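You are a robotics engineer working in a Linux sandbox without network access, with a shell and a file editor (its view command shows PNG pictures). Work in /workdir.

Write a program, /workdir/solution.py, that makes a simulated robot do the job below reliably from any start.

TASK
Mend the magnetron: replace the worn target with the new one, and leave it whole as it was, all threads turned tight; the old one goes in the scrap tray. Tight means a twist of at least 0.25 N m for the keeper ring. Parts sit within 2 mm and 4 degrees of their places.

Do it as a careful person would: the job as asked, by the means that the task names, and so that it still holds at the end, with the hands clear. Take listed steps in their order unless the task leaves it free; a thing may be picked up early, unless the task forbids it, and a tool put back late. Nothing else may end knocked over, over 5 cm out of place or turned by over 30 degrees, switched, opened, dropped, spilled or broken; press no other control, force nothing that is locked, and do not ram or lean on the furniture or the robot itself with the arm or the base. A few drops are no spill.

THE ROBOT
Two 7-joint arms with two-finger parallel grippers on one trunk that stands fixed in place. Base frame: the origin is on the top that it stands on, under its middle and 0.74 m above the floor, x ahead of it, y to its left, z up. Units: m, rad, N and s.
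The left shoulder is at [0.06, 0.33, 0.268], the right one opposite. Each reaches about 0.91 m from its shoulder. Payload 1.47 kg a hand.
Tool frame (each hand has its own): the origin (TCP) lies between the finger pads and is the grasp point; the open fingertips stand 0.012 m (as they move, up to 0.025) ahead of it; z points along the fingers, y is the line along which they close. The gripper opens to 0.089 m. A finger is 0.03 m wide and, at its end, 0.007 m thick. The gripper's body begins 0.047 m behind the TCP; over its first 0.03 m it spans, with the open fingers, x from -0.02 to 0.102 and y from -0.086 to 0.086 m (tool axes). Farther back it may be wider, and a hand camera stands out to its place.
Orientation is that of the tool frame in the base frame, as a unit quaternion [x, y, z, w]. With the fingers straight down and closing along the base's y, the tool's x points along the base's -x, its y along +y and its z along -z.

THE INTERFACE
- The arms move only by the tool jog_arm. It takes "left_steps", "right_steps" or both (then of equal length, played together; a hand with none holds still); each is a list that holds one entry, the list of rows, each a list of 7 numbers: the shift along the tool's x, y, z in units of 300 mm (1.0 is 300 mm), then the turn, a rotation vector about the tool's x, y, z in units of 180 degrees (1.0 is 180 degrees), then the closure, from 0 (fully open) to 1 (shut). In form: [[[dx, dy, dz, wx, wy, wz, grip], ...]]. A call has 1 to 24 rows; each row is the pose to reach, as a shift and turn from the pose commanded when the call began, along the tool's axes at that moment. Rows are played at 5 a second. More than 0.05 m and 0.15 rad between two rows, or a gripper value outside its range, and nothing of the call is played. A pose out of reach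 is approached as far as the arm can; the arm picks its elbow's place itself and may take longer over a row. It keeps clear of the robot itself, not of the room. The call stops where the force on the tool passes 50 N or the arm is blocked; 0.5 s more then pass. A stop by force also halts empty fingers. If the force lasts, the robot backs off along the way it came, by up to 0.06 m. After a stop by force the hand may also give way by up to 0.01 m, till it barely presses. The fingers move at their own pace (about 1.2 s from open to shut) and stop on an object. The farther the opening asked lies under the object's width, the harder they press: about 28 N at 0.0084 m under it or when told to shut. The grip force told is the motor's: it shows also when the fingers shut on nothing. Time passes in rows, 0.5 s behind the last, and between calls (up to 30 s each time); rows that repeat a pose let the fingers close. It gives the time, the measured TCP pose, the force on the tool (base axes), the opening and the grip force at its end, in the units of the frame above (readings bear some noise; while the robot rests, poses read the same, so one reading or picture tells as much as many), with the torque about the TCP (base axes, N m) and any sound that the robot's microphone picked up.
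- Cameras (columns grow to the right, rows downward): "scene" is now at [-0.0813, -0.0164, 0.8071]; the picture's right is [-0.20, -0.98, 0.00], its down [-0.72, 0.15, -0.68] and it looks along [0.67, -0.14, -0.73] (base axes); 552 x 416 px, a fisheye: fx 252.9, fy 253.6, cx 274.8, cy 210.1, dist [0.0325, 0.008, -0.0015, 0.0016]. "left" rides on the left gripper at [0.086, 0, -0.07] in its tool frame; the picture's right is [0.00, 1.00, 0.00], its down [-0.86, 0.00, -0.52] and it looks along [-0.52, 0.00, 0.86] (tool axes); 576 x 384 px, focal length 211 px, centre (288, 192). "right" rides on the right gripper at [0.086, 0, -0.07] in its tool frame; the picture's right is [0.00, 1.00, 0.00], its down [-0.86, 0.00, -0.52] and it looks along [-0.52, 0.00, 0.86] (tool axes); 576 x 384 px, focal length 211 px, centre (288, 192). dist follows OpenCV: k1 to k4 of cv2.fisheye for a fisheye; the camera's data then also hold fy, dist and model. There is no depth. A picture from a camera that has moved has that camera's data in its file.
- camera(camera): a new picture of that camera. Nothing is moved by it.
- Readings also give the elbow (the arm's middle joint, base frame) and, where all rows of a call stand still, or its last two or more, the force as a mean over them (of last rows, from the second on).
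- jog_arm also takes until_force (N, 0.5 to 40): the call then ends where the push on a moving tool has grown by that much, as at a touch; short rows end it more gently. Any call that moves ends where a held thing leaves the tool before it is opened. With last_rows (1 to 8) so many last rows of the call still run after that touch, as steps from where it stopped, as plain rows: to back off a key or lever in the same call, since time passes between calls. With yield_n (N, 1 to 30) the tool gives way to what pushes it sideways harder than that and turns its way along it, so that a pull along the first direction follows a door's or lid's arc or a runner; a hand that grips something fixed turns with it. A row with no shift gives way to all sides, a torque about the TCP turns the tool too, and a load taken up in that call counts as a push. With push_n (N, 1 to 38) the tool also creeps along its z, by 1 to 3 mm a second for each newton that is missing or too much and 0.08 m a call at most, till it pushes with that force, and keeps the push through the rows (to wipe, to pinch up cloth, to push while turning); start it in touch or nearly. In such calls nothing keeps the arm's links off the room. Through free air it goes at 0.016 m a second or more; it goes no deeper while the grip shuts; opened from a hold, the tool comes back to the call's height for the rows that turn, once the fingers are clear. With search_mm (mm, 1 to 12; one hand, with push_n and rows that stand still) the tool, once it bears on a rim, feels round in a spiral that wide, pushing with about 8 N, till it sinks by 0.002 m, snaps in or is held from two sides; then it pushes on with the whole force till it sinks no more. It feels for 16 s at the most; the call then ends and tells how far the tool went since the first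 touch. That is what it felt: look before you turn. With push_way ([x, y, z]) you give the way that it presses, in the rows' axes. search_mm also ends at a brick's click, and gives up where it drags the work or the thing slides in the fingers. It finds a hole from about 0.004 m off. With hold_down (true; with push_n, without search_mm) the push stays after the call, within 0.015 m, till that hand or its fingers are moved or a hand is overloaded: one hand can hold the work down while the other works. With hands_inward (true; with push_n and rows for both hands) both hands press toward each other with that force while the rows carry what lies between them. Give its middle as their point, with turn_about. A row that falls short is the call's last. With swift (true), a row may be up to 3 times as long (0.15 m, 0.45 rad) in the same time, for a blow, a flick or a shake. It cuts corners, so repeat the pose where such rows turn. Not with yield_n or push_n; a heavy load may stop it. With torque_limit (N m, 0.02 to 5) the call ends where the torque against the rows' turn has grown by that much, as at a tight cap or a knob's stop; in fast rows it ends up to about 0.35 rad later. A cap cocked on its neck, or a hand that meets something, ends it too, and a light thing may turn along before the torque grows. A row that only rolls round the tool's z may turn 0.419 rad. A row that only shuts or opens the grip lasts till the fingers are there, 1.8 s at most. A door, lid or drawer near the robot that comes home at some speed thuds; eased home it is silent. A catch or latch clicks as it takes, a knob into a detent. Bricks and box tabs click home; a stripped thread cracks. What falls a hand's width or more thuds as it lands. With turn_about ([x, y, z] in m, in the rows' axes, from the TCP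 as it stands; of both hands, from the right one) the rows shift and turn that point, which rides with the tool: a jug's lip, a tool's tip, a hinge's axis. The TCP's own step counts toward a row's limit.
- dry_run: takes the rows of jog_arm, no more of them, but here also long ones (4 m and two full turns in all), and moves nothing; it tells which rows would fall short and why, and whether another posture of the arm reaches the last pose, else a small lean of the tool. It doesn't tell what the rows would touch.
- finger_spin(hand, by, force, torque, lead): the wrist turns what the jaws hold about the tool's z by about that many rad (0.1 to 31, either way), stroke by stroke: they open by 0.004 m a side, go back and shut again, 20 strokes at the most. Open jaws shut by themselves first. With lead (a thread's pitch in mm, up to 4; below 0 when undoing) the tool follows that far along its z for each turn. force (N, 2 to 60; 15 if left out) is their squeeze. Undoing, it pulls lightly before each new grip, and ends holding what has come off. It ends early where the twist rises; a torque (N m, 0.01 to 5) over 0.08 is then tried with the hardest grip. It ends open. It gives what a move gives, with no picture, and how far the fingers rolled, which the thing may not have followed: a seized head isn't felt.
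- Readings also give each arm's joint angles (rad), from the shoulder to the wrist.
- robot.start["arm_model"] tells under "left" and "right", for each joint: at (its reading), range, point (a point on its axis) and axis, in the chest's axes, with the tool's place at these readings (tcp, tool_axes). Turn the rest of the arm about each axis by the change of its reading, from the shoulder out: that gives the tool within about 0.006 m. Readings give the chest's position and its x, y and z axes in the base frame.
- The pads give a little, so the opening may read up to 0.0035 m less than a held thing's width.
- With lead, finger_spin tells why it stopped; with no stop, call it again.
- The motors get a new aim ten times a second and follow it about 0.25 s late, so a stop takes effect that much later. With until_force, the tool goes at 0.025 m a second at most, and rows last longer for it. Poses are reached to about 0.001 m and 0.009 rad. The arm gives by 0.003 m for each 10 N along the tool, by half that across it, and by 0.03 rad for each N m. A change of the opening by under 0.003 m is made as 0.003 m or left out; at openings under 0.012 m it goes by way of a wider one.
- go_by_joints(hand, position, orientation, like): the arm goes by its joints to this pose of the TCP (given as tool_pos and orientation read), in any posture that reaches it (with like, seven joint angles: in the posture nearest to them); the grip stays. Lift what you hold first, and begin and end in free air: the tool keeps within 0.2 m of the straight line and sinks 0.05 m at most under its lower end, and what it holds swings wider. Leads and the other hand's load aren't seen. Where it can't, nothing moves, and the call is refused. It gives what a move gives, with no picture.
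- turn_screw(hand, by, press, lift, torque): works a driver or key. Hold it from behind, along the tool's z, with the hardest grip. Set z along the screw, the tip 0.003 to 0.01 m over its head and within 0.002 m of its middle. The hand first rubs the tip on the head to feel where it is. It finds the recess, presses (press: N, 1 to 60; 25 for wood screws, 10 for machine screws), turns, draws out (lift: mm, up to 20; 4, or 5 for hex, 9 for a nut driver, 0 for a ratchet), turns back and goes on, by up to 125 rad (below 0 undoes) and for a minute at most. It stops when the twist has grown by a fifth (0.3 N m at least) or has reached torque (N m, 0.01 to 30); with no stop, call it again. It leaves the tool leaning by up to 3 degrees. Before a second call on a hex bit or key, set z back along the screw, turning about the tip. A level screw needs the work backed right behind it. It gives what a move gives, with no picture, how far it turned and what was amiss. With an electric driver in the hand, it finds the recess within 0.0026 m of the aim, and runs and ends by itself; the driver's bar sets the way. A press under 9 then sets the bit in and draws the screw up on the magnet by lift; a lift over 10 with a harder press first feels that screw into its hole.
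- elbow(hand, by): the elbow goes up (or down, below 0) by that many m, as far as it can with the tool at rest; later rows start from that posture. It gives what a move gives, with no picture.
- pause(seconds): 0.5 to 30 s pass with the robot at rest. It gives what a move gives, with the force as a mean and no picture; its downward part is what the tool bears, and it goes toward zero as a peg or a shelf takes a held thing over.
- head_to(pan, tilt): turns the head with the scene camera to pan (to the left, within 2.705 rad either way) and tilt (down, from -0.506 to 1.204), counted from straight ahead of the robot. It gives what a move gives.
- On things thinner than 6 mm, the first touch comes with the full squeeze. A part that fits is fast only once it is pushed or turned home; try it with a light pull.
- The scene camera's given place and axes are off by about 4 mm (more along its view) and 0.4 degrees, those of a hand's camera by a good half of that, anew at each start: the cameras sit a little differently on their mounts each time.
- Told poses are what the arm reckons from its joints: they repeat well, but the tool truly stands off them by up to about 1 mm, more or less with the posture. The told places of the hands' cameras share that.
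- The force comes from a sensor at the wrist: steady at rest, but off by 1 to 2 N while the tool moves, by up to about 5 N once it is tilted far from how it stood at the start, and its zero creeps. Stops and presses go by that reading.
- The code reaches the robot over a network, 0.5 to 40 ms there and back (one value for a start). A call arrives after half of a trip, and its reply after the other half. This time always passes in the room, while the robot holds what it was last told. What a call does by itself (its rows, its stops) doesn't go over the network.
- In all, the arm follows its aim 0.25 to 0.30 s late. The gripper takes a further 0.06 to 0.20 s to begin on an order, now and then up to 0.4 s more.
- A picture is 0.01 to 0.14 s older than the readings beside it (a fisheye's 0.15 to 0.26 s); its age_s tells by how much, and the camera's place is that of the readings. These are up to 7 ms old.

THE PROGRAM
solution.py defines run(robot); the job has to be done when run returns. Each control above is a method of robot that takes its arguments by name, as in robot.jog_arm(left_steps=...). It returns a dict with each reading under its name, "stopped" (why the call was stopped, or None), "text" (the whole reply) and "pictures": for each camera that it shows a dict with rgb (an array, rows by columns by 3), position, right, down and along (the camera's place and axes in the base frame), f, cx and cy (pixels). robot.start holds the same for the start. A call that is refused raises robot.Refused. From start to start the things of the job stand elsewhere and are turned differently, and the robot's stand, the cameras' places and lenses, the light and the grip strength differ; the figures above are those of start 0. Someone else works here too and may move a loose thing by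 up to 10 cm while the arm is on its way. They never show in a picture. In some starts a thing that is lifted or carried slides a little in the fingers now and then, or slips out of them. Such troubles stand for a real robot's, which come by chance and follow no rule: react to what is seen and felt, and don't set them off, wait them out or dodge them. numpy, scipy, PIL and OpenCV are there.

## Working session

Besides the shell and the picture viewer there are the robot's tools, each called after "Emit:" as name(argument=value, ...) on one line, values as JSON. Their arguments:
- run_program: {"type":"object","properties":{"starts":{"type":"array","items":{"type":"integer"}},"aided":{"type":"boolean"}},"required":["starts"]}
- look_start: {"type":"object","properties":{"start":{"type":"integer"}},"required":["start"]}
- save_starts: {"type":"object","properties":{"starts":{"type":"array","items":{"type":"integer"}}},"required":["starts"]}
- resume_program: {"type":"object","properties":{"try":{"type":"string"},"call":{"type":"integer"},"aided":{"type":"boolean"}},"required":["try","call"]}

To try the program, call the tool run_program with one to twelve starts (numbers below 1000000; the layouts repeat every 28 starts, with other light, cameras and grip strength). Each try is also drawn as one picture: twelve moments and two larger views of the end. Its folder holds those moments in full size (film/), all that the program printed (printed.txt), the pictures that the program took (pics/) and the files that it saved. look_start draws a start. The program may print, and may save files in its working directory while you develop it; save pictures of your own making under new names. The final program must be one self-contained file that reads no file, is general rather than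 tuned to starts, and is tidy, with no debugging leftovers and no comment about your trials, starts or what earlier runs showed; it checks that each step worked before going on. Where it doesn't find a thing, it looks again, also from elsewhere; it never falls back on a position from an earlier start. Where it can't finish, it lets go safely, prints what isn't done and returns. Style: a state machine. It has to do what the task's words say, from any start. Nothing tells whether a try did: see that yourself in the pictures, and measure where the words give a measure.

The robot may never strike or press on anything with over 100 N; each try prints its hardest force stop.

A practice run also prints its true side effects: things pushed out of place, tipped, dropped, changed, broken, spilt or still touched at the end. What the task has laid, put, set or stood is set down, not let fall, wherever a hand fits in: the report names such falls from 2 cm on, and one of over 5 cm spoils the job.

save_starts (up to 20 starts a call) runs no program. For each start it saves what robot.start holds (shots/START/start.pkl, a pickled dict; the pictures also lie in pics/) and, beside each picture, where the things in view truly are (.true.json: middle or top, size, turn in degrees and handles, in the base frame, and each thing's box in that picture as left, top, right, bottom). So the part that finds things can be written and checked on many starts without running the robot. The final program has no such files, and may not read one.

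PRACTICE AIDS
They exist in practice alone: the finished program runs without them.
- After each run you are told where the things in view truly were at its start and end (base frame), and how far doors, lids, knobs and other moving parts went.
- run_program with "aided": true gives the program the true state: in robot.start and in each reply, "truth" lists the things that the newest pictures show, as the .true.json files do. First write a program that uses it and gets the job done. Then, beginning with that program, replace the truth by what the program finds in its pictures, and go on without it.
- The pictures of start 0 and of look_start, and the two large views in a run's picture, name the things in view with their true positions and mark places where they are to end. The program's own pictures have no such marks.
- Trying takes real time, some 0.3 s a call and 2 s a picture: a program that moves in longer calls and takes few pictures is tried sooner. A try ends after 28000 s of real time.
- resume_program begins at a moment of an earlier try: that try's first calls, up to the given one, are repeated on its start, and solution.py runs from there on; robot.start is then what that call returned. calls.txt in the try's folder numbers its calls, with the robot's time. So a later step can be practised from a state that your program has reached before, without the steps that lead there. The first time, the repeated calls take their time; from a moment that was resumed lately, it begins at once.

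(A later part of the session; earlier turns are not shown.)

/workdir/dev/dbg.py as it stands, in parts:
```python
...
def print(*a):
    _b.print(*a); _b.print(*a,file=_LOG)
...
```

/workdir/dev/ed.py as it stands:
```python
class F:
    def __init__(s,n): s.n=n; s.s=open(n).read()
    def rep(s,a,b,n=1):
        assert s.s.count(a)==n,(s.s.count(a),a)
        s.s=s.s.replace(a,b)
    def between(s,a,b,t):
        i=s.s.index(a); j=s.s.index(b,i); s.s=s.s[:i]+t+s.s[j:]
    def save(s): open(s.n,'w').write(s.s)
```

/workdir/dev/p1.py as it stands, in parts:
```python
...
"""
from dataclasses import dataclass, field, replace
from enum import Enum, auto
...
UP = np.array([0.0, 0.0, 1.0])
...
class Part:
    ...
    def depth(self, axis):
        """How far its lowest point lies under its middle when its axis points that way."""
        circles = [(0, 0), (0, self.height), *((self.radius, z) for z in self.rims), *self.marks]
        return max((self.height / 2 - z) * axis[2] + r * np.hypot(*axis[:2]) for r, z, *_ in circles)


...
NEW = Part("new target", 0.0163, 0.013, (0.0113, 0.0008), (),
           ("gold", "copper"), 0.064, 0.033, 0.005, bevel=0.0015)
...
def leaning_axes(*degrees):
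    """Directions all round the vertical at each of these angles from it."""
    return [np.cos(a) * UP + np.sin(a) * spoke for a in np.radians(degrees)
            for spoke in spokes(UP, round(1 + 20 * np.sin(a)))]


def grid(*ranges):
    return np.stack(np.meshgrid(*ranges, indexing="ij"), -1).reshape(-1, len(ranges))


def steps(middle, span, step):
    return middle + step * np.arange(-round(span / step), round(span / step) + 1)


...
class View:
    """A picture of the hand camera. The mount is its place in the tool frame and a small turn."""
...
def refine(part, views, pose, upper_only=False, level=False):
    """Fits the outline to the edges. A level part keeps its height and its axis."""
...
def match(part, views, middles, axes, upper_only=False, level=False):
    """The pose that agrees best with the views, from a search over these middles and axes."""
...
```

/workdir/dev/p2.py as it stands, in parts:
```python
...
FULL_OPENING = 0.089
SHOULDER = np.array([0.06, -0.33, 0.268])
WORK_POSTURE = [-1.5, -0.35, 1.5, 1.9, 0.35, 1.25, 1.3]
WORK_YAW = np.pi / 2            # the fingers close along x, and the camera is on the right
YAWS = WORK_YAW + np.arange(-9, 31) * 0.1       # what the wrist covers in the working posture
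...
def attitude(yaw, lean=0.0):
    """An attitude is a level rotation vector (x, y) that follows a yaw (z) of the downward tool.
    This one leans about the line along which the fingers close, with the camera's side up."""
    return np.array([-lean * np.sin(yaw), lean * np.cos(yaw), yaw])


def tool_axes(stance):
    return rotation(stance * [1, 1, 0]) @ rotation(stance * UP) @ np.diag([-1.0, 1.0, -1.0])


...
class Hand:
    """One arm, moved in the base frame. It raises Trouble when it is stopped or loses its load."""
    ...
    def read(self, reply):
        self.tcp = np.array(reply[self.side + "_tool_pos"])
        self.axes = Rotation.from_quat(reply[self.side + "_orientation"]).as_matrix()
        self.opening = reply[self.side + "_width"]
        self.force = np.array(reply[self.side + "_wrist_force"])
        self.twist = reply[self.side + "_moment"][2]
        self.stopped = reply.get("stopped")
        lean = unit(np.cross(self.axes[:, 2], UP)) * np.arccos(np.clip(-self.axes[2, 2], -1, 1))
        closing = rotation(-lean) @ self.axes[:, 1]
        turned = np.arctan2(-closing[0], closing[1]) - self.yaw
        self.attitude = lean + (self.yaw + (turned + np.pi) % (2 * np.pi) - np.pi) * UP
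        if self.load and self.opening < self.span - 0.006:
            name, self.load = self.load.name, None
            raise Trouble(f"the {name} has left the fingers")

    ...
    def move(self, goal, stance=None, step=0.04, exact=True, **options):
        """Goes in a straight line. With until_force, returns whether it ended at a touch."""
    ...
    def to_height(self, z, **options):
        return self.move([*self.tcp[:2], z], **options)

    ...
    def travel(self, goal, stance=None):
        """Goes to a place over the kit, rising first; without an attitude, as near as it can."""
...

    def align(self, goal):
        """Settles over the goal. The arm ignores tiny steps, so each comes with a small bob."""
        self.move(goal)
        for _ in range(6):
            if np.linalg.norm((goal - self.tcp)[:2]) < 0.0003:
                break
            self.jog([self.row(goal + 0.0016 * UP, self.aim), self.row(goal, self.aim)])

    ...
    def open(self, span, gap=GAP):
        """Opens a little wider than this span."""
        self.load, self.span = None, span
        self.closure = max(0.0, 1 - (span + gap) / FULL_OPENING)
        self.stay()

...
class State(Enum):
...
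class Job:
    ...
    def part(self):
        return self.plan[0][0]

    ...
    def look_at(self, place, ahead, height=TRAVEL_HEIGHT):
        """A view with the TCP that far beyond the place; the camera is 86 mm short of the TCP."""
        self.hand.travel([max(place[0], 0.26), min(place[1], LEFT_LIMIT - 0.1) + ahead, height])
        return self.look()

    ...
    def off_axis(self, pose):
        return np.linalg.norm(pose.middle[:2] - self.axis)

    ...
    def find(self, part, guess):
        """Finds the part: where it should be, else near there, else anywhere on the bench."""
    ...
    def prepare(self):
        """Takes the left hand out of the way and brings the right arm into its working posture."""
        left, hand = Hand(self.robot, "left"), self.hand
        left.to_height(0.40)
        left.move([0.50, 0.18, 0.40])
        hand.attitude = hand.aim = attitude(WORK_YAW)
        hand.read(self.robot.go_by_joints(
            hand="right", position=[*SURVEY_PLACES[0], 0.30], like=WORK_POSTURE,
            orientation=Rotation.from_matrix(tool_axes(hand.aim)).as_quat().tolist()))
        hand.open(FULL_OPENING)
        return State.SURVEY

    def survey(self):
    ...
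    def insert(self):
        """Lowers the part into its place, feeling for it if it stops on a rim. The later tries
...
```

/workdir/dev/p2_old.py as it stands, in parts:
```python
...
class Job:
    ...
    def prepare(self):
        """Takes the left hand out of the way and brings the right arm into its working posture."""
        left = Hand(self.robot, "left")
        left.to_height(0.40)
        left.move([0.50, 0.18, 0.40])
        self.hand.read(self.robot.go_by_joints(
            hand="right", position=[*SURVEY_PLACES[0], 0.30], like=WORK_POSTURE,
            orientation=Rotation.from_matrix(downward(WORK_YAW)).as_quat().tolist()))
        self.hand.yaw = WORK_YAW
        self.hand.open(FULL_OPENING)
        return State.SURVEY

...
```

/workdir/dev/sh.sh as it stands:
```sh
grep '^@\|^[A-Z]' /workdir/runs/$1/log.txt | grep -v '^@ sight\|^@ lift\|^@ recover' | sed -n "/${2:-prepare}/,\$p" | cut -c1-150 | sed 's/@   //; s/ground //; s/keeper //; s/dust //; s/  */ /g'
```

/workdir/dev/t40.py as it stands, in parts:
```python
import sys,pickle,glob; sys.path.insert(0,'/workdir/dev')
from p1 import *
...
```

```bash
cd /workdir && cat > dev/t41.py <<'E'
import sys,pickle,glob,re; sys.path.insert(0,'/workdir/dev')
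import p1
from p1 import *
def load(d,n):
    st,tcp,axes,op,pic,tr=pickle.load(open(f'{d}/k{n:02d}.pkl','rb')); return View(pic,tcp,axes,op,pic['mount'])
V={'now':NEW,'lo.4':replace(NEW,rims=(0.0113,0.0003)),'hi+':replace(NEW,rims=(0.0119,0.0008),bevel=0.0009),
   'both':replace(NEW,rims=(0.0119,0.0003),bevel=0.0009),'hi-':replace(NEW,rims=(0.0107,0.0003),bevel=0.0021),'r-':replace(NEW,radius=0.016,rims=(0.0113,0.0003))}
print(*V)
R={'edge':[],'flat':[]}
for f in sorted(glob.glob('/workdir/runs/03[268]_*/log.txt')):
    d=f[:-8]; c={'edge':0,'flat':0}
    for l in open(f):
        m=re.match(r'@   k(\d+) match\[85\] new target \[(.*?)\] tilt (\d+) q (\S+) \| err \[(.*?)\] tilt (\d+)',l)
        if not m: continue
        e=np.array(m.group(5).split(),float)
        if np.linalg.norm(e)>30: continue
        kind='edge' if int(m.group(6))==90 else 'flat'
        c[kind]+=1
        if c[kind]>(3 if kind=='edge' else 1): continue
        n=int(m.group(1)); vs=[load(d,n-1),load(d,n)]
        true=np.array(m.group(2).split(),float)-e/1e3
        p=match(NEW,vs,true+grid(*[steps(0,0.002,0.002)]*3),leaning_axes(90) if kind=='edge' else [UP,-UP])
        R[kind].append([refine(P,vs,p).quality for P in V.values()])
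for k,v in R.items():
    v=np.array(v); print(k,len(v),'mean',np.round(v.mean(0),2),'min',np.round(v.min(0),2))
E
python3 dev/t41.py
```

```text
now lo.4 hi+ both hi- r-
edge 21 mean [0.64 0.65 0.63 0.63 0.63 0.68] min [0.55 0.58 0.54 0.39 0.55 0.59]
flat 7 mean [0.92 0.91 0.92 0.91 0.91 0.93] min [0.8  0.78 0.82 0.78 0.78 0.83]
```

```bash
cd /workdir && python3 - <<'E'
import sys; sys.path.insert(0,'dev')
from ed import F
f=F('dev/p2.py')
f.between("        upset = pose.quality > 0.5","    def find(self, part, guess):",'''        upset = pose.quality > 0.42 and 45 < pose.tilt < 170 and self.possible(part, pose)
        if upset:
            views += [self.look_at(pose.middle + [aside, 0, 0], 0.04) for aside in (-0.1, 0.1)]
            near = pose.middle + grid(*(steps(0, span, 0.002) for span in (0.012, 0.012, 0.026)))
            pose = match(part, views, near, [pose.axis, -pose.axis])
        return pose if pose.quality > (0.48 if upset else 0.55) and self.possible(part, pose) else None

    def possible(self, part, pose):
        """Whether the part can be there: neither sunk into its support nor where another one is."""
        floor = part.fitted if self.off_axis(pose) < 0.025 else 0.0
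        sunk = floor - (pose.middle[2] - part.depth(pose.axis))
        return sunk < 0.004 + part.height / 4 and all(
            np.linalg.norm(pose.middle - known.middle) > 0.012
            for other, known in self.poses.items() if other is not part)

''')
f.save()
E
cat dev/p1.py dev/p2.py dev/dbg.py dev/e36.py > solution.py && python3 -c "import solution"; rm -f log.txt; bash dev/sh.sh 038_start6 'discard' | grep -v 'q 0.[0-4]' | grep '^@ locate\|^[A-Z]' | awk '{print}' | cut -c1-70 | paste -sd'|' | fold -w 220 | head -20
```

```text
@ locate worn target t=467 tries 6|@ locate new target t=473 tries 0|@ locate new target t=508 tries 1|@ locate ring t=522 tries 0|@ locate ring t=557 tries 1|@ locate shield t=580 tries 0|PARK: the shield has left the f
ingers|@ locate shield t=605 tries 2|@ locate shield t=652 tries 3|@ locate new target t=729 tries 0|FORCED: end grip new target|@ locate new target t=771 tries 1|@ locate new target t=951 tries 2|@ locate new target t=9
96 tries 3|INSERT: the new target has shifted in the fingers|@ locate new target t=1030 tries 5|@ locate new target t=1074 tries 6|@ locate ring t=1079 tries 0|FORCED: end grip ring|@ locate ring t=1127 tries 1|@ locate 
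ring t=1186 tries 2|@ locate ring t=1232 tries 3|@ locate ring t=1409 tries 4|@ locate ring t=1450 tries 5|PARK: the ring has left the fingers|@ locate ring t=1621 tries 7|PARK: the ring has left the fingers|@ locate rin
g t=1661 tries 9|@ locate ring t=1823 tries 10|@ locate shield t=1829 tries 0|FORCED: end grip shield|@ locate shield t=1869 tries 1|@ locate shield t=1928 tries 2|GRIP: the fingers met something above the shield|@ locat
e shield t=1957 tries 4|@ locate shield t=2018 tries 5|@ locate cover t=2023 tries 0|@ locate cover t=2071 tries 1|The target is replaced and the magnetron is whole again.
```

Emit:
run_program(starts=[7,104,11], aided=true)

```text
start 7: the program ran to its end; ended at 1312 s after 901 calls; force stops 0; side effects: none; picture: runs/039_start7/film.png
truly, at the start (base frame, m): new target middle [0.609, -0.211, 0.015], turned 112.0 degrees; ground shield middle [0.51, -0.19, 0.065], turned 0.0 degrees; dust cover middle [0.51, -0.19, 0.095], turned 0.0 degrees; scrap top [0.66, -0.11, 0.012], turned 0.0 degrees; magnetron leaflet middle [0.551, 0.171, 0.133], turned 8.0 degrees; magnetron middle [0.51, -0.19, 0.038], turned 0.0 degrees; grey kit board middle [0.51, -0.13, 0.004], turned 0.0 degrees; scrap tray middle [0.66, -0.11, 0.022], turned 0.0 degrees
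truly, at the end (base frame, m): new target middle [0.509, -0.191, 0.07], turned -12.0 degrees; ground shield middle [0.508, -0.191, 0.065], turned -51.0 degrees; dust cover middle [0.508, -0.19, 0.095], turned 0.0 degrees; worn target middle [0.661, -0.108, 0.019], turned -5.0 degrees; scrap top [0.66, -0.11, 0.012], turned 0.0 degrees; magnetron middle [0.509, -0.191, 0.038], turned -3.0 degrees; grey kit board middle [0.51, -0.13, 0.004], turned 0.0 degrees; scrap tray middle [0.66, -0.11, 0.022], turned 0.0 degrees; magnetron leaflet middle [0.551, 0.171, 0.133], turned 8.0 degrees
GRIP: the fingers closed to 0.000 m, not on the ground shield
FORCED: end grip new target
FORCED: end grip keeper ring
FORCED: end grip ground shield
GRIP: the hand didn't get to [ 0.381 -0.082  0.044]
The target is replaced and the magnetron is whole again.

start 104: the program ran to its end; ended at 1139 s after 817 calls; force stops 0; side effects: none; picture: runs/039_start104/film.png
truly, at the start (base frame, m): new target middle [0.758, -0.257, 0.015], turned 148.0 degrees; ground shield middle [0.56, -0.19, 0.065], turned 0.0 degrees; dust cover middle [0.56, -0.19, 0.095], turned 0.0 degrees; scrap top [0.76, -0.136, 0.012], turned -147.0 degrees; magnetron leaflet middle [0.593, 0.166, 0.133], turned 7.0 degrees; grey kit board middle [0.56, -0.13, 0.004], turned 0.0 degrees; magnetron middle [0.56, -0.19, 0.038], turned 0.0 degrees; scrap tray middle [0.76, -0.136, 0.022], turned -147.0 degrees
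truly, at the end (base frame, m): new target middle [0.558, -0.191, 0.07], turned 88.0 degrees; ground shield middle [0.558, -0.191, 0.065], turned -40.0 degrees; dust cover middle [0.558, -0.191, 0.095], turned 0.0 degrees; worn target middle [0.761, -0.134, 0.019], turned 52.0 degrees; scrap top [0.76, -0.136, 0.012], turned -147.0 degrees; magnetron middle [0.558, -0.191, 0.038], turned -1.0 degrees; grey kit board middle [0.56, -0.13, 0.004], turned 0.0 degrees; scrap tray middle [0.76, -0.136, 0.022], turned -147.0 degrees; magnetron leaflet middle [0.593, 0.166, 0.133], turned 7.0 degrees
PARK: the hand didn't get to [ 0.423 -0.227  0.027]
FORCED: end grip new target
GRIP: the hand didn't get to [ 0.358 -0.054  0.14 ]
PARK: the hand didn't get to [ 0.568 -0.042  0.113]
INSERT: the new target has shifted in the fingers
PARK: the hand didn't get to [ 0.559 -0.038  0.113]
PARK: the hand didn't get to [ 0.559 -0.038  0.113]
FORCED: end grip keeper ring
FORCED: end grip ground shield
The target is replaced and the magnetron is whole again.

start 11: the program ran to its end; ended at 1312 s after 970 calls; force stops 0; side effects: none; picture: runs/039_start11/film.png
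truly, at the start (base frame, m): new target middle [0.713, -0.217, 0.015], turned 150.0 degrees; ground shield middle [0.51, -0.19, 0.065], turned 0.0 degrees; dust cover middle [0.51, -0.19, 0.095], turned 0.0 degrees; scrap top [0.66, -0.11, 0.012], turned 0.0 degrees; magnetron leaflet middle [0.591, 0.147, 0.133], turned -3.0 degrees; grey kit board middle [0.51, -0.13, 0.004], turned 0.0 degrees; magnetron middle [0.51, -0.19, 0.038], turned 0.0 degrees; scrap tray middle [0.66, -0.11, 0.022], turned 0.0 degrees
truly, at the end (base frame, m): ground shield middle [0.509, -0.19, 0.065], turned -9.0 degrees; dust cover middle [0.508, -0.19, 0.095], turned 1.0 degrees; worn target middle [0.66, -0.109, 0.019], turned 40.0 degrees; scrap top [0.66, -0.11, 0.012], turned 0.0 degrees; magnetron middle [0.509, -0.19, 0.038], turned 0.0 degrees; grey kit board middle [0.51, -0.13, 0.004], turned 0.0 degrees; scrap tray middle [0.66, -0.11, 0.022], turned 0.0 degrees; magnetron leaflet middle [0.591, 0.147, 0.133], turned -3.0 degrees
GRIP: the fingers met something above the worn target
PARK: the new target has left the fingers
GRIP: the fingers closed to 0.000 m, not on the keeper ring
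PARK: the keeper ring has left the fingers
FORCED: end grip new target
INSERT: the new target has left the fingers
FORCED: end grip keeper ring
FORCED: end grip ground shield
GRIP: the hand didn't get to [ 0.382 -0.081  0.044]
The target is replaced and the magnetron is whole again.
```

```bash
cd /workdir && sed -n '/^FORCED: end grip new/,/^FORCED: end grip keeper/p' runs/039_start104/log.txt | grep -B4 -A1 "didn't get" | sed 's/F=\[[^]]*\] M=\[[^]]*\] //' | cut -c1-170; grep -B3 "^GRIP: the hand didn't" runs/039_start11/log.txt | cut -c1-250
```

```text
FORCED: end grip new target
  [575.2] jog1 c=0.71  p=[0.3678, -0.0256, 0.1398] w=0.0265 q7=-0.747 
  [576.0] jog2 c=0.71  p=[0.3645, -0.033, 0.1403] w=0.0265 q7=-0.717 
GRIP: the hand didn't get to [ 0.358 -0.054  0.14 ]
@ recover new target t=576 tries 2
--
@ park new target t=612 tries 3
  [614.0] jog6 c=1.00  p=[0.338, -0.0546, 0.1122] w=0.0329 q7=-0.202 
  [616.4] jog9 c=1.00  p=[0.3369, -0.0544, 0.1123] w=0.0329 q7=-2.182 
  [617.2] jog12 c=1.00  p=[0.346, -0.0543, 0.1119] w=0.0329 q7=-2.19 
PARK: the hand didn't get to [ 0.568 -0.042  0.113]
@ park new target t=617 tries 4
--
@   k70 match[3] new target [ 0.5576 -0.1923  0.0922] tilt 5 q 0.92 | err [-0.4 -0.3  2.2] tilt 0 0.1s
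INSERT: the new target has shifted in the fingers
@ park new target t=658 tries 6
  [660.8] jog8 c=1.00  p=[0.5572, -0.0551, 0.1129] w=0.0324 q7=-1.321 
PARK: the hand didn't get to [ 0.559 -0.038  0.113]
@ park new target t=661 tries 7
  [662.3] jog12 c=1.00  p=[0.5572, -0.0511, 0.1132] w=0.0324 q7=-0.902 
PARK: the hand didn't get to [ 0.559 -0.038  0.113]
@ park new target t=662 tries 8
  [1164.9] jog2 c=0.20  p=[0.3813, -0.0799, 0.0975] w=0.0717 F=[-1.3, 0.5, -0.2] M=[-0.04, -0.14, -0.07] q7=1.96 
  [1165.8] jog2 c=0.20  p=[0.3821, -0.0807, 0.0968] w=0.0717 F=[-1.4, 0.2, -0.2] M=[0.0, -0.15, -0.03] q7=1.965 
  [1168.0] jog14 c=0.20 {'until_force': 4} p=[0.3819, -0.0809, 0.0777] w=0.0717 F=[-1.4, -0.1, 0.0] M=[0.02, -0.11, 0.0] q7=1.848 
GRIP: the hand didn't get to [ 0.382 -0.081  0.044]
```

```bash
cd /workdir && grep -n ' 66[0-2]\.[0-9] s' runs/039_start104/calls.txt; cat > solution.py <<'E'
import numpy as np
from scipy.spatial.transform import Rotation
def run(robot):
    s=robot.start
    def test(s):
        R=Rotation.from_quat(s['right_orientation']).as_matrix()
        d=np.array([0,0.09,0])@R/0.3
        print(robot.dry_run(right_steps=[[[*map(float,d*k/3),0,0,0,1] for k in (1,2,3)]])['text'][:260])
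    print(s['right_tool_pos'],s['right_orientation'],s['right_joint angles'],s['right_elbow'],s['left_tool_pos'],s['left_elbow'])
    test(s)
    for goal in ([0.50,0.30,0.42],[0.42,0.36,0.45]):
        R=Rotation.from_quat(s['left_orientation']).as_matrix()
        d=(np.array(goal)-s['left_tool_pos'])@R/0.3
        s=robot.jog_arm(left_steps=[[[*map(float,d*k/6),0,0,0,0] for k in range(1,7)]])
        print(s['left_tool_pos'],s['left_elbow'],s['stopped']); test(s)
E
```

```text
473:473 660.8 s jog_arm
474:474 662.3 s jog_arm
```

Emit:
resume_program(try="039_start104", call=473, aided=true)

```text
start 104: the program ran to its end; ended at 665 s after 5 calls; force stops 0; side effects: sh target is still touched; picture: runs/040_start104/film.png
truly, at the start (base frame, m): new target middle [0.758, -0.257, 0.015], turned 148.0 degrees; ground shield middle [0.56, -0.19, 0.065], turned 0.0 degrees; dust cover middle [0.56, -0.19, 0.095], turned 0.0 degrees; scrap top [0.76, -0.136, 0.012], turned -147.0 degrees; magnetron leaflet middle [0.593, 0.166, 0.133], turned 7.0 degrees; grey kit board middle [0.56, -0.13, 0.004], turned 0.0 degrees; magnetron middle [0.56, -0.19, 0.038], turned 0.0 degrees; scrap tray middle [0.76, -0.136, 0.022], turned -147.0 degrees
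truly, at the end (base frame, m): new target middle [0.558, -0.057, 0.091], turned 108.0 degrees; ground shield middle [0.447, -0.075, 0.037], turned 86.0 degrees; dust cover middle [0.36, -0.169, 0.021], turned 0.0 degrees; keeper ring middle [0.439, -0.249, 0.032], turned 155.0 degrees; scrap top [0.76, -0.136, 0.012], turned -147.0 degrees; grey kit board middle [0.56, -0.13, 0.004], turned 0.0 degrees; magnetron middle [0.558, -0.191, 0.038], turned -1.0 degrees; magnetron leaflet middle [0.593, 0.166, 0.133], turned 7.0 degrees; scrap tray middle [0.76, -0.136, 0.022], turned -147.0 degrees
[0.5574, -0.0549, 0.1127] [0.868, -0.496, 0.001, 0.0] [0.325, 1.351, 1.237, 0.487, 1.965, -1.614, -1.321] [0.319, -0.1912, 0.315] [0.5001, 0.18, 0.3999] [0.105, 0.3132, 0.5621]
right hand would fall short: row 1, 2, 3 (row 1: joint 6 at its end (1 is at the shoulder); short by 0.028 m and 0.0 rad; another posture of the arm reaches the last pose)
[0.4999, 0.2993, 0.4201] [0.089, 0.3298, 0.5638] None
right hand would fall short: row 1, 2, 3 (row 1: joint 6 at its end (1 is at the shoulder); short by 0.028 m and 0.0 rad; another posture of the arm reaches the last pose)
[0.4208, 0.3614, 0.4503] [0.0221, 0.382, 0.5589] None
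right hand would fall short: row 1, 2, 3 (row 1: joint 6 at its end (1 is at the shoulder); short by 0.028 m and 0.0 rad; another posture of the arm reaches the last pose)
```

```bash
cd /workdir && grep -n 'flipped\|take_posture\|def possible\|def distrust' dev/p2.py; python3 - <<'E'
import sys; sys.path.insert(0,'dev')
from ed import F
f=F('dev/p2.py')
f.rep('''WORK_POSTURE = [-1.5, -0.35, 1.5, 1.9, 0.35, 1.25, 1.3]
''','''WORK_PLACE, WORK_POSTURE = [0.56, -0.24, 0.30], [-1.5, -0.35, 1.5, 1.9, 0.35, 1.25, 1.3]
''')
f.rep('''        self.stopped = reply.get("stopped")
''','''        self.flipped = reply[self.side + "_joint angles"][5] < 0
        self.stopped = reply.get("stopped")
''')
f.rep('''    def align(self, goal):
''','''    def take_posture(self):
        """Goes by the joints into the working posture, high over the kit."""
        self.attitude = self.aim = attitude(WORK_YAW)
        orientation = Rotation.from_matrix(tool_axes(self.aim)).as_quat().tolist()
        self.read(self.robot.go_by_joints(
            hand=self.side, position=WORK_PLACE, orientation=orientation, like=WORK_POSTURE))

    def unflip(self):
        """Turns the wrist back if leaning has left it bent the other way, where it has less reach."""
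        if self.flipped:
            self.travel(WORK_PLACE)
        if self.flipped:
            with suppress(self.robot.Refused):
                self.take_posture()

    def align(self, goal):
''')
f.between('''        left, hand = Hand(self.robot, "left"), self.hand
''','''        return State.SURVEY
''','''        left = Hand(self.robot, "left")
        left.to_height(0.40)
        left.move([0.50, 0.18, 0.40])
        self.hand.take_posture()
        self.hand.open(FULL_OPENING)
''')
f.rep('''        self.hand.travel([max(place[0], 0.26)''','''        self.hand.unflip()
        self.hand.travel([max(place[0], 0.26)''')
f.save()
g=F('dev/p1.py')
g.rep("from dataclasses import","from contextlib import suppress\nfrom dataclasses import")
g.save()
E
cat dev/p1.py dev/p2.py - > solution.py <<'E'


def run(robot):
    h=Hand(robot,'right'); h.attitude=h.aim=attitude(4.1); h.read(robot.start); h.aim=h.attitude; h.closure=1.0
    print('before',h.flipped,np.round(h.attitude,2))
    h.unflip()
    r=robot.pause(seconds=0.5)
    print('after',h.flipped,h.tcp,np.round(h.attitude,2),r['right_joint angles'],r['right_width'],h.stopped)
    h.travel([0.559,-0.038,0.14],attitude(4.1)); print(h.tcp,np.round(h.attitude,2))
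E
python3 -c "import solution"
```

```text
354:    def possible(self, part, pose):
443:    def distrust(self, stance):
```

Emit:
resume_program(try="039_start104", call=473, aided=true)

```text
start 104: the program crashed; ended at 670 s after 6 calls; force stops 0; side effects: sh target is still touched; picture: runs/041_start104/film.png
truly, at the start (base frame, m): new target middle [0.758, -0.257, 0.015], turned 148.0 degrees; ground shield middle [0.56, -0.19, 0.065], turned 0.0 degrees; dust cover middle [0.56, -0.19, 0.095], turned 0.0 degrees; scrap top [0.76, -0.136, 0.012], turned -147.0 degrees; magnetron leaflet middle [0.593, 0.166, 0.133], turned 7.0 degrees; grey kit board middle [0.56, -0.13, 0.004], turned 0.0 degrees; magnetron middle [0.56, -0.19, 0.038], turned 0.0 degrees; scrap tray middle [0.76, -0.136, 0.022], turned -147.0 degrees
truly, at the end (base frame, m): new target middle [0.558, -0.065, 0.141], turned -158.0 degrees; ground shield middle [0.447, -0.075, 0.037], turned 86.0 degrees; dust cover middle [0.36, -0.169, 0.021], turned 0.0 degrees; keeper ring middle [0.439, -0.249, 0.032], turned 155.0 degrees; worn target middle [0.761, -0.134, 0.019], turned 52.0 degrees; scrap top [0.76, -0.136, 0.012], turned -147.0 degrees; grey kit board middle [0.56, -0.13, 0.004], turned 0.0 degrees; magnetron middle [0.558, -0.191, 0.038], turned -1.0 degrees; magnetron leaflet middle [0.593, 0.166, 0.133], turned 7.0 degrees; scrap tray middle [0.76, -0.136, 0.022], turned -147.0 degrees
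before True [-0.  -0.   2.1]
after True [ 0.5603 -0.225   0.2863] [-0.    0.    1.57] [0.147, 0.836, 0.208, 0.658, 2.985, -1.656, -1.347] 0.0324 None
Traceback (most recent call last):
  File "solution.py", line 1140, in run
    h.travel([0.559,-0.038,0.14],attitude(4.1)); print(h.tcp,np.round(h.attitude,2))
    ~~~~~~~~^^^^^^^^^^^^^^^^^^^^^^^^^^^^^^^^^^^
  File "solution.py", line 518, in travel
    self.swing(goal, stance)
    ~~~~~~~~~~^^^^^^^^^^^^^^
  File "solution.py", line 506, in swing
    self.move(goal, stance, **options)
    ~~~~~~~~~^^^^^^^^^^^^^^^^^^^^^^^^^
  File "solution.py", line 494, in move
    raise Trouble(f"the hand didn't get to {np.round(goal, 3)}")
<run_path>.Trouble: the hand didn't get to [ 0.559 -0.038  0.14 ]
```

```bash
cd /workdir && cat runs/041_start104/calls.txt | tail -7; cat dev/p1.py dev/p2.py - > solution.py <<'E'


def run(robot):
    h=Hand(robot,'right'); h.attitude=h.aim=attitude(2.1); h.read(robot.start); h.aim=h.attitude; h.closure=1.0
    h.travel(WORK_PLACE)
    q=Rotation.from_matrix(tool_axes(attitude(WORK_YAW))).as_quat().tolist()
    for pos in ([0.56,-0.24,0.30],[0.50,-0.30,0.30],[0.42,-0.35,0.35],[0.40,-0.45,0.35],[0.5,-0.24,0.2]):
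        try:
            r=robot.go_by_joints(hand='right',position=pos,orientation=q,like=WORK_POSTURE)
            print(pos,r['right_joint angles'],r['right_tool_pos'],r['stopped'])
            if r['right_joint angles'][5]>0: break
        except robot.Refused as e: print(pos,'refused',e)
E
```

```text
472 658.5 s camera
473 660.8 s jog_arm
474 661.6 s jog_arm
475 663.8 s jog_arm
476 664.9 s pause
477 669.1 s jog_arm
478 670.2 s jog_arm
```

Emit:
resume_program(try="039_start104", call=473, aided=true)

```text
start 104: the program ran to its end; ended at 664 s after 7 calls; force stops 0; side effects: sh target is still touched; picture: runs/042_start104/film.png
truly, at the start (base frame, m): new target middle [0.758, -0.257, 0.015], turned 148.0 degrees; ground shield middle [0.56, -0.19, 0.065], turned 0.0 degrees; dust cover middle [0.56, -0.19, 0.095], turned 0.0 degrees; scrap top [0.76, -0.136, 0.012], turned -147.0 degrees; magnetron leaflet middle [0.593, 0.166, 0.133], turned 7.0 degrees; grey kit board middle [0.56, -0.13, 0.004], turned 0.0 degrees; magnetron middle [0.56, -0.19, 0.038], turned 0.0 degrees; scrap tray middle [0.76, -0.136, 0.022], turned -147.0 degrees
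truly, at the end (base frame, m): new target middle [0.56, -0.226, 0.263], turned 80.0 degrees; ground shield middle [0.447, -0.075, 0.037], turned 86.0 degrees; dust cover middle [0.36, -0.169, 0.021], turned 0.0 degrees; keeper ring middle [0.439, -0.249, 0.032], turned 155.0 degrees; worn target middle [0.761, -0.134, 0.019], turned 52.0 degrees; scrap top [0.76, -0.136, 0.012], turned -147.0 degrees; magnetron middle [0.558, -0.191, 0.038], turned -1.0 degrees; grey kit board middle [0.56, -0.13, 0.004], turned 0.0 degrees; magnetron leaflet middle [0.593, 0.166, 0.133], turned 7.0 degrees; scrap tray middle [0.76, -0.136, 0.022], turned -147.0 degrees
[0.56, -0.24, 0.3] refused it found no way there; nothing moved
[0.5, -0.3, 0.3] refused it found no way there; nothing moved
[0.42, -0.35, 0.35] refused it found no way there; nothing moved
[0.4, -0.45, 0.35] refused it found no way there; nothing moved
[0.5, -0.24, 0.2] refused it found no way there; nothing moved
```

```bash
cd /workdir && cat dev/p1.py dev/p2.py - > solution.py <<'E'


def run(robot):
    h=Hand(robot,'right'); h.attitude=h.aim=attitude(2.1); h.read(robot.start); h.aim=h.attitude; h.closure=1.0
    h.travel(WORK_PLACE)
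    def go(pos,st,**k):
        q=Rotation.from_matrix(tool_axes(st)).as_quat().tolist()
        try:
            r=robot.go_by_joints(hand='right',position=pos,orientation=q,**k)
            print(pos,k and 'like',r['right_joint angles'],r['right_tool_pos'],r['right_elbow'],r['stopped']); return r
        except robot.Refused as e: print(pos,k and 'like','refused',e)
    for pos,th in (([0.72,-0.28,0.40],-1.3),([0.76,-0.30,0.50],-1.57)):
        st=np.array([0,th,WORK_YAW])
        go(pos,st,like=WORK_POSTURE) or go(pos,st)
        r=go(WORK_PLACE,attitude(WORK_YAW),like=WORK_POSTURE)
        if r and r['right_joint angles'][5]>0: break
E
```

```text
(no output)
```

Emit:
resume_program(try="039_start104", call=473, aided=true)

```text
start 104: the program ran to its end; ended at 668 s after 8 calls; force stops 0; side effects: sh target is still touched; picture: runs/043_start104/film.png
truly, at the start (base frame, m): new target middle [0.758, -0.257, 0.015], turned 148.0 degrees; ground shield middle [0.56, -0.19, 0.065], turned 0.0 degrees; dust cover middle [0.56, -0.19, 0.095], turned 0.0 degrees; scrap top [0.76, -0.136, 0.012], turned -147.0 degrees; magnetron leaflet middle [0.593, 0.166, 0.133], turned 7.0 degrees; grey kit board middle [0.56, -0.13, 0.004], turned 0.0 degrees; magnetron middle [0.56, -0.19, 0.038], turned 0.0 degrees; scrap tray middle [0.76, -0.136, 0.022], turned -147.0 degrees
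truly, at the end (base frame, m): new target middle [0.782, -0.304, 0.501], turned 90.0 degrees; ground shield middle [0.447, -0.075, 0.037], turned 86.0 degrees; dust cover middle [0.36, -0.169, 0.021], turned 0.0 degrees; keeper ring middle [0.439, -0.249, 0.032], turned 155.0 degrees; worn target middle [0.761, -0.134, 0.019], turned 52.0 degrees; scrap top [0.76, -0.136, 0.012], turned -147.0 degrees; magnetron leaflet middle [0.593, 0.166, 0.133], turned 7.0 degrees
[0.72, -0.28, 0.4] like refused it found no way there; nothing moved
[0.72, -0.28, 0.4] {} [0.993, 0.244, -0.949, 1.682, 2.951, -0.019, -1.176] [0.7202, -0.2798, 0.4001] [0.1509, -0.269, 0.5451] None
[0.56, -0.24, 0.3] like refused it found no way there; nothing moved
[0.76, -0.3, 0.5] like refused it found no way there; nothing moved
[0.76, -0.3, 0.5] {} [0.962, 0.318, -1.021, 1.536, 2.896, 0.147, -1.059] [0.7606, -0.3005, 0.5005] [0.1641, -0.2589, 0.538] None
[0.56, -0.24, 0.3] like refused it found no way there; nothing moved
```

```bash
cd /workdir && cat dev/p1.py dev/p2.py - > solution.py <<'E'


def run(robot):
    h=Hand(robot,'right'); h.attitude=h.aim=attitude(2.1); h.read(robot.start); h.aim=h.attitude; h.closure=1.0
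    h.travel(WORK_PLACE)
    def go(pos,st,**k):
        q=Rotation.from_matrix(tool_axes(st)).as_quat().tolist()
        try:
            r=robot.go_by_joints(hand='right',position=pos,orientation=q,**k)
            print(pos,k and 'like',r['right_joint angles'],r['right_tool_pos'],r['right_elbow'],r['stopped']); return r
        except robot.Refused as e: print(pos,k and 'like','refused',e)
    pos,st=[0.72,-0.28,0.40],np.array([0,-1.3,WORK_YAW])
    j=go(pos,st)['right_joint angles']
    half=np.sign(j[4])*np.pi
    r=go(pos,st,like=[*j[:4],j[4]-half,-j[5],j[6]+half])
    r=go(WORK_PLACE,attitude(WORK_YAW),like=WORK_POSTURE) or go(WORK_PLACE,attitude(WORK_YAW),like=[*j[:4],0,1.3,1.6])
    print([(k['range']) for k in robot.start.get('arm_model',{}).get('right',{}).get('joints',[])])
E
```

```text
(no output)
```

Emit:
resume_program(try="039_start104", call=473, aided=true)

```text
start 104: the program ran to its end; ended at 667 s after 6 calls; force stops 0; side effects: sh target is still touched; picture: runs/044_start104/film.png
truly, at the start (base frame, m): new target middle [0.758, -0.257, 0.015], turned 148.0 degrees; ground shield middle [0.56, -0.19, 0.065], turned 0.0 degrees; dust cover middle [0.56, -0.19, 0.095], turned 0.0 degrees; scrap top [0.76, -0.136, 0.012], turned -147.0 degrees; magnetron leaflet middle [0.593, 0.166, 0.133], turned 7.0 degrees; grey kit board middle [0.56, -0.13, 0.004], turned 0.0 degrees; magnetron middle [0.56, -0.19, 0.038], turned 0.0 degrees; scrap tray middle [0.76, -0.136, 0.022], turned -147.0 degrees
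truly, at the end (base frame, m): new target middle [0.741, -0.283, 0.393], turned 87.0 degrees; ground shield middle [0.447, -0.075, 0.037], turned 86.0 degrees; dust cover middle [0.36, -0.169, 0.021], turned 0.0 degrees; keeper ring middle [0.439, -0.249, 0.032], turned 155.0 degrees; worn target middle [0.761, -0.134, 0.019], turned 52.0 degrees; scrap top [0.76, -0.136, 0.012], turned -147.0 degrees; magnetron leaflet middle [0.593, 0.166, 0.133], turned 7.0 degrees; scrap tray middle [0.76, -0.136, 0.022], turned -147.0 degrees; magnetron middle [0.558, -0.191, 0.038], turned -1.0 degrees
[0.72, -0.28, 0.4] {} [1.0, 0.244, -0.953, 1.686, 2.922, -0.019, -1.145] [0.7198, -0.2804, 0.3996] [0.1499, -0.269, 0.5451] None
[0.72, -0.28, 0.4] like refused it found no way there; nothing moved
[0.56, -0.24, 0.3] like refused it found no way there; nothing moved
[0.56, -0.24, 0.3] like refused it found no way there; nothing moved
[]
```

```bash
cd /workdir && python3 - <<'E'
import re
L=open('/workdir/runs/039_start104/log.txt').read().split('\n'); st=''; o=[]
for i,l in enumerate(L):
    if l.startswith('@ ') and not l.startswith('@  '): st=' '.join(l.split()[1:3])
    if l.startswith('@   release'):
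        q=[m for m in L[:i] if 'q7=' in m][-1]
        o.append(f"{q.split()[0]} {st} att {l.split('att')[1]} {re.search(r'q7=(\S+)',q).group(0)}")
print('\n'.join(o[5:]))
E
sed -n '/^@ park keeper ring t=4[5-9]/,/^@ locate new/p' runs/039_start104/log.txt | grep 'jog\|^@ [a-z]\|^[A-Z]' | sed 's/F=\[[^]]*\] M=\[[^]]*\] //; s/w=[0-9.]* //' | cut -c1-100 | tail -52 | paste - - | cut -c1-200
```

```text
[382.8] discard worn att  [ 0.03 -0.1   1.57] q7=1.485
[428.4] park new att  [-0.08 -1.04  3.07] q7=0.81
[487.3] park keeper att  [ 0.95 -0.44  4.27] q7=-2.841
[540.5] park ground att  [-0.07 -1.05  3.07] q7=0.469
[626.0] park new att  [ 0.27 -0.34  0.67] q7=0.45
[669.9] park new att  [0.   0.   3.37] q7=-1.607
[712.9] insert new att  [ 0.   -0.    1.57] q7=-0.693
[757.0] park keeper att  [-0.    0.    1.57] q7=-0.508
[810.0] park keeper att  [ 0.43 -0.    1.57] q7=-0.972
[956.7] tighten keeper att  [0.01 0.   2.2 ] q7=-1.347
[1003.7] park ground att  [ 0.   -0.    1.58] q7=-0.377
[1056.8] park ground att  [ 0.42 -0.13  1.27] q7=-0.382
[1097.3] insert ground att  [0.   0.   1.57] q7=-0.789
[1131.4] insert dust att  [-0.    0.    1.57] q7=-0.803
  [464.1] jog7 c=1.00  p=[0.4337, -0.2521, 0.1237] q7=0.86 	  [466.1] jog7 c=1.00  p=[0.4225, -0.2282, 0.1268] q7=0.632 
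  [469.0] jog9 c=1.00  p=[0.4225, -0.2269, 0.1257] q7=1.595 	  [470.4] jog4 c=1.00  p=[0.4236, -0.2265, 0.0567] q7=1.698 
  [472.1] jog15 c=1.00 {'until_force': 3} p=[0.4227, -0.2274, 0.0482] q7=1.634 	PARK: the hand didn't get to [ 0.423 -0.227  0.027]
@ park keeper ring t=472 tries 2	  [474.2] jog7 c=1.00  p=[0.4228, -0.2277, 0.1263] q7=1.517 
  [476.6] jog9 c=1.00  p=[0.4228, -0.2273, 0.1265] q7=0.892 	  [481.1] jog18 c=1.00  p=[0.4256, -0.2617, 0.1258] q7=-1.108 
  [483.4] jog9 c=1.00  p=[0.4252, -0.2622, 0.1258] q7=-2.557 	  [484.8] jog4 c=1.00  p=[0.4258, -0.2618, 0.0569] q7=-2.8 
  [487.3] jog15 c=1.00 {'until_force': 3} p=[0.4263, -0.2613, 0.0424] q7=-2.841 stopped in row 10 (r	  [488.3] jog1 c=0.33  p=[0.4264, -0.2613, 0.0423] q7=-2.841 
  [489.5] jog3 c=0.33  p=[0.4256, -0.261, 0.0539] q7=-2.803 	@ locate keeper ring t=490 tries 2
  [490.8] jog3 c=0.33  p=[0.4257, -0.2612, 0.1409] q7=-2.494 	  [493.2] jog9 c=0.33  p=[0.426, -0.2608, 0.1403] q7=-1.1 
  [498.0] jog21 c=0.33  p=[0.4333, -0.1813, 0.1405] q7=1.377 	  [499.0] jog2 c=0.33  p=[0.4361, -0.1735, 0.1392] q7=1.571 
  [501.3] jog3 c=0.33  p=[0.4331, -0.2589, 0.1402] q7=1.384 	  [507.9] jog3 c=0.33  p=[0.3386, -0.2077, 0.1402] q7=1.422 
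  [510.7] jog5 c=0.33  p=[0.5385, -0.208, 0.1395] q7=1.452 	@ sight ground shield t=512 tries 0
@ locate ground shield t=512 tries 0	  [514.1] jog6 c=0.33  p=[0.4478, -0.0084, 0.141] q7=1.883 
  [516.4] jog3 c=0.33  p=[0.4488, -0.0933, 0.1401] q7=1.803 	@ grip ground shield t=517 tries 1
  [519.0] jog1 c=0.20  p=[0.4491, -0.0934, 0.1402] q7=1.803 	  [520.6] jog5 c=0.20  p=[0.4476, -0.086, 0.1405] q7=1.573 
  [521.6] jog2 c=0.20  p=[0.4478, -0.0853, 0.087] q7=1.82 	  [524.2] jog10 c=0.20 {'until_force': 4} p=[0.4475, -0.0858, 0.0498] q7=1.855 
  [526.1] jog1 c=1.00  p=[0.4475, -0.0857, 0.0498] q7=1.855 	@ lift ground shield t=526 tries 1
  [527.3] jog3 c=1.00  p=[0.4472, -0.0852, 0.0548] q7=1.852 	@ park ground shield t=527 tries 1
  [529.4] jog7 c=1.00  p=[0.4472, -0.085, 0.1387] q7=1.529 	  [532.9] jog15 c=1.00  p=[0.4308, -0.0781, 0.1354] q7=0.49 
  [535.3] jog9 c=1.00  p=[0.4312, -0.0779, 0.1347] q7=1.136 	  [536.7] jog4 c=1.00  p=[0.431, -0.0766, 0.0632] q7=1.292 
  [540.5] jog15 c=1.00 {'until_force': 3} p=[0.4306, -0.076, 0.0457] q7=0.469 stopped in row 11 (rig	  [541.5] jog1 c=0.20  p=[0.4303, -0.0771, 0.0455] q7=0.473 
  [542.5] jog2 c=0.20  p=[0.4304, -0.0772, 0.0572] q7=0.421 	@ locate ground shield t=542 tries 1
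  [543.8] jog3 c=0.20  p=[0.431, -0.0765, 0.1402] q7=-0.127 	  [546.2] jog9 c=0.20  p=[0.4302, -0.0768, 0.1406] q7=-2.372 
  [547.8] jog13 c=0.20  p=[0.4355, -0.0528, 0.1402] q7=-1.836 	  [550.3] jog9 c=0.20  p=[0.4393, -0.0685, 0.1397] q7=-1.484 
  [559.5] jog6 c=0.20  p=[0.3998, -0.0543, 0.1406] q7=-1.152 	  [561.6] jog4 c=0.20  p=[0.4355, -0.0495, 0.1399] q7=-1.114 
@ sight new target t=563 tries 0	@ locate new target t=563 tries 0
```

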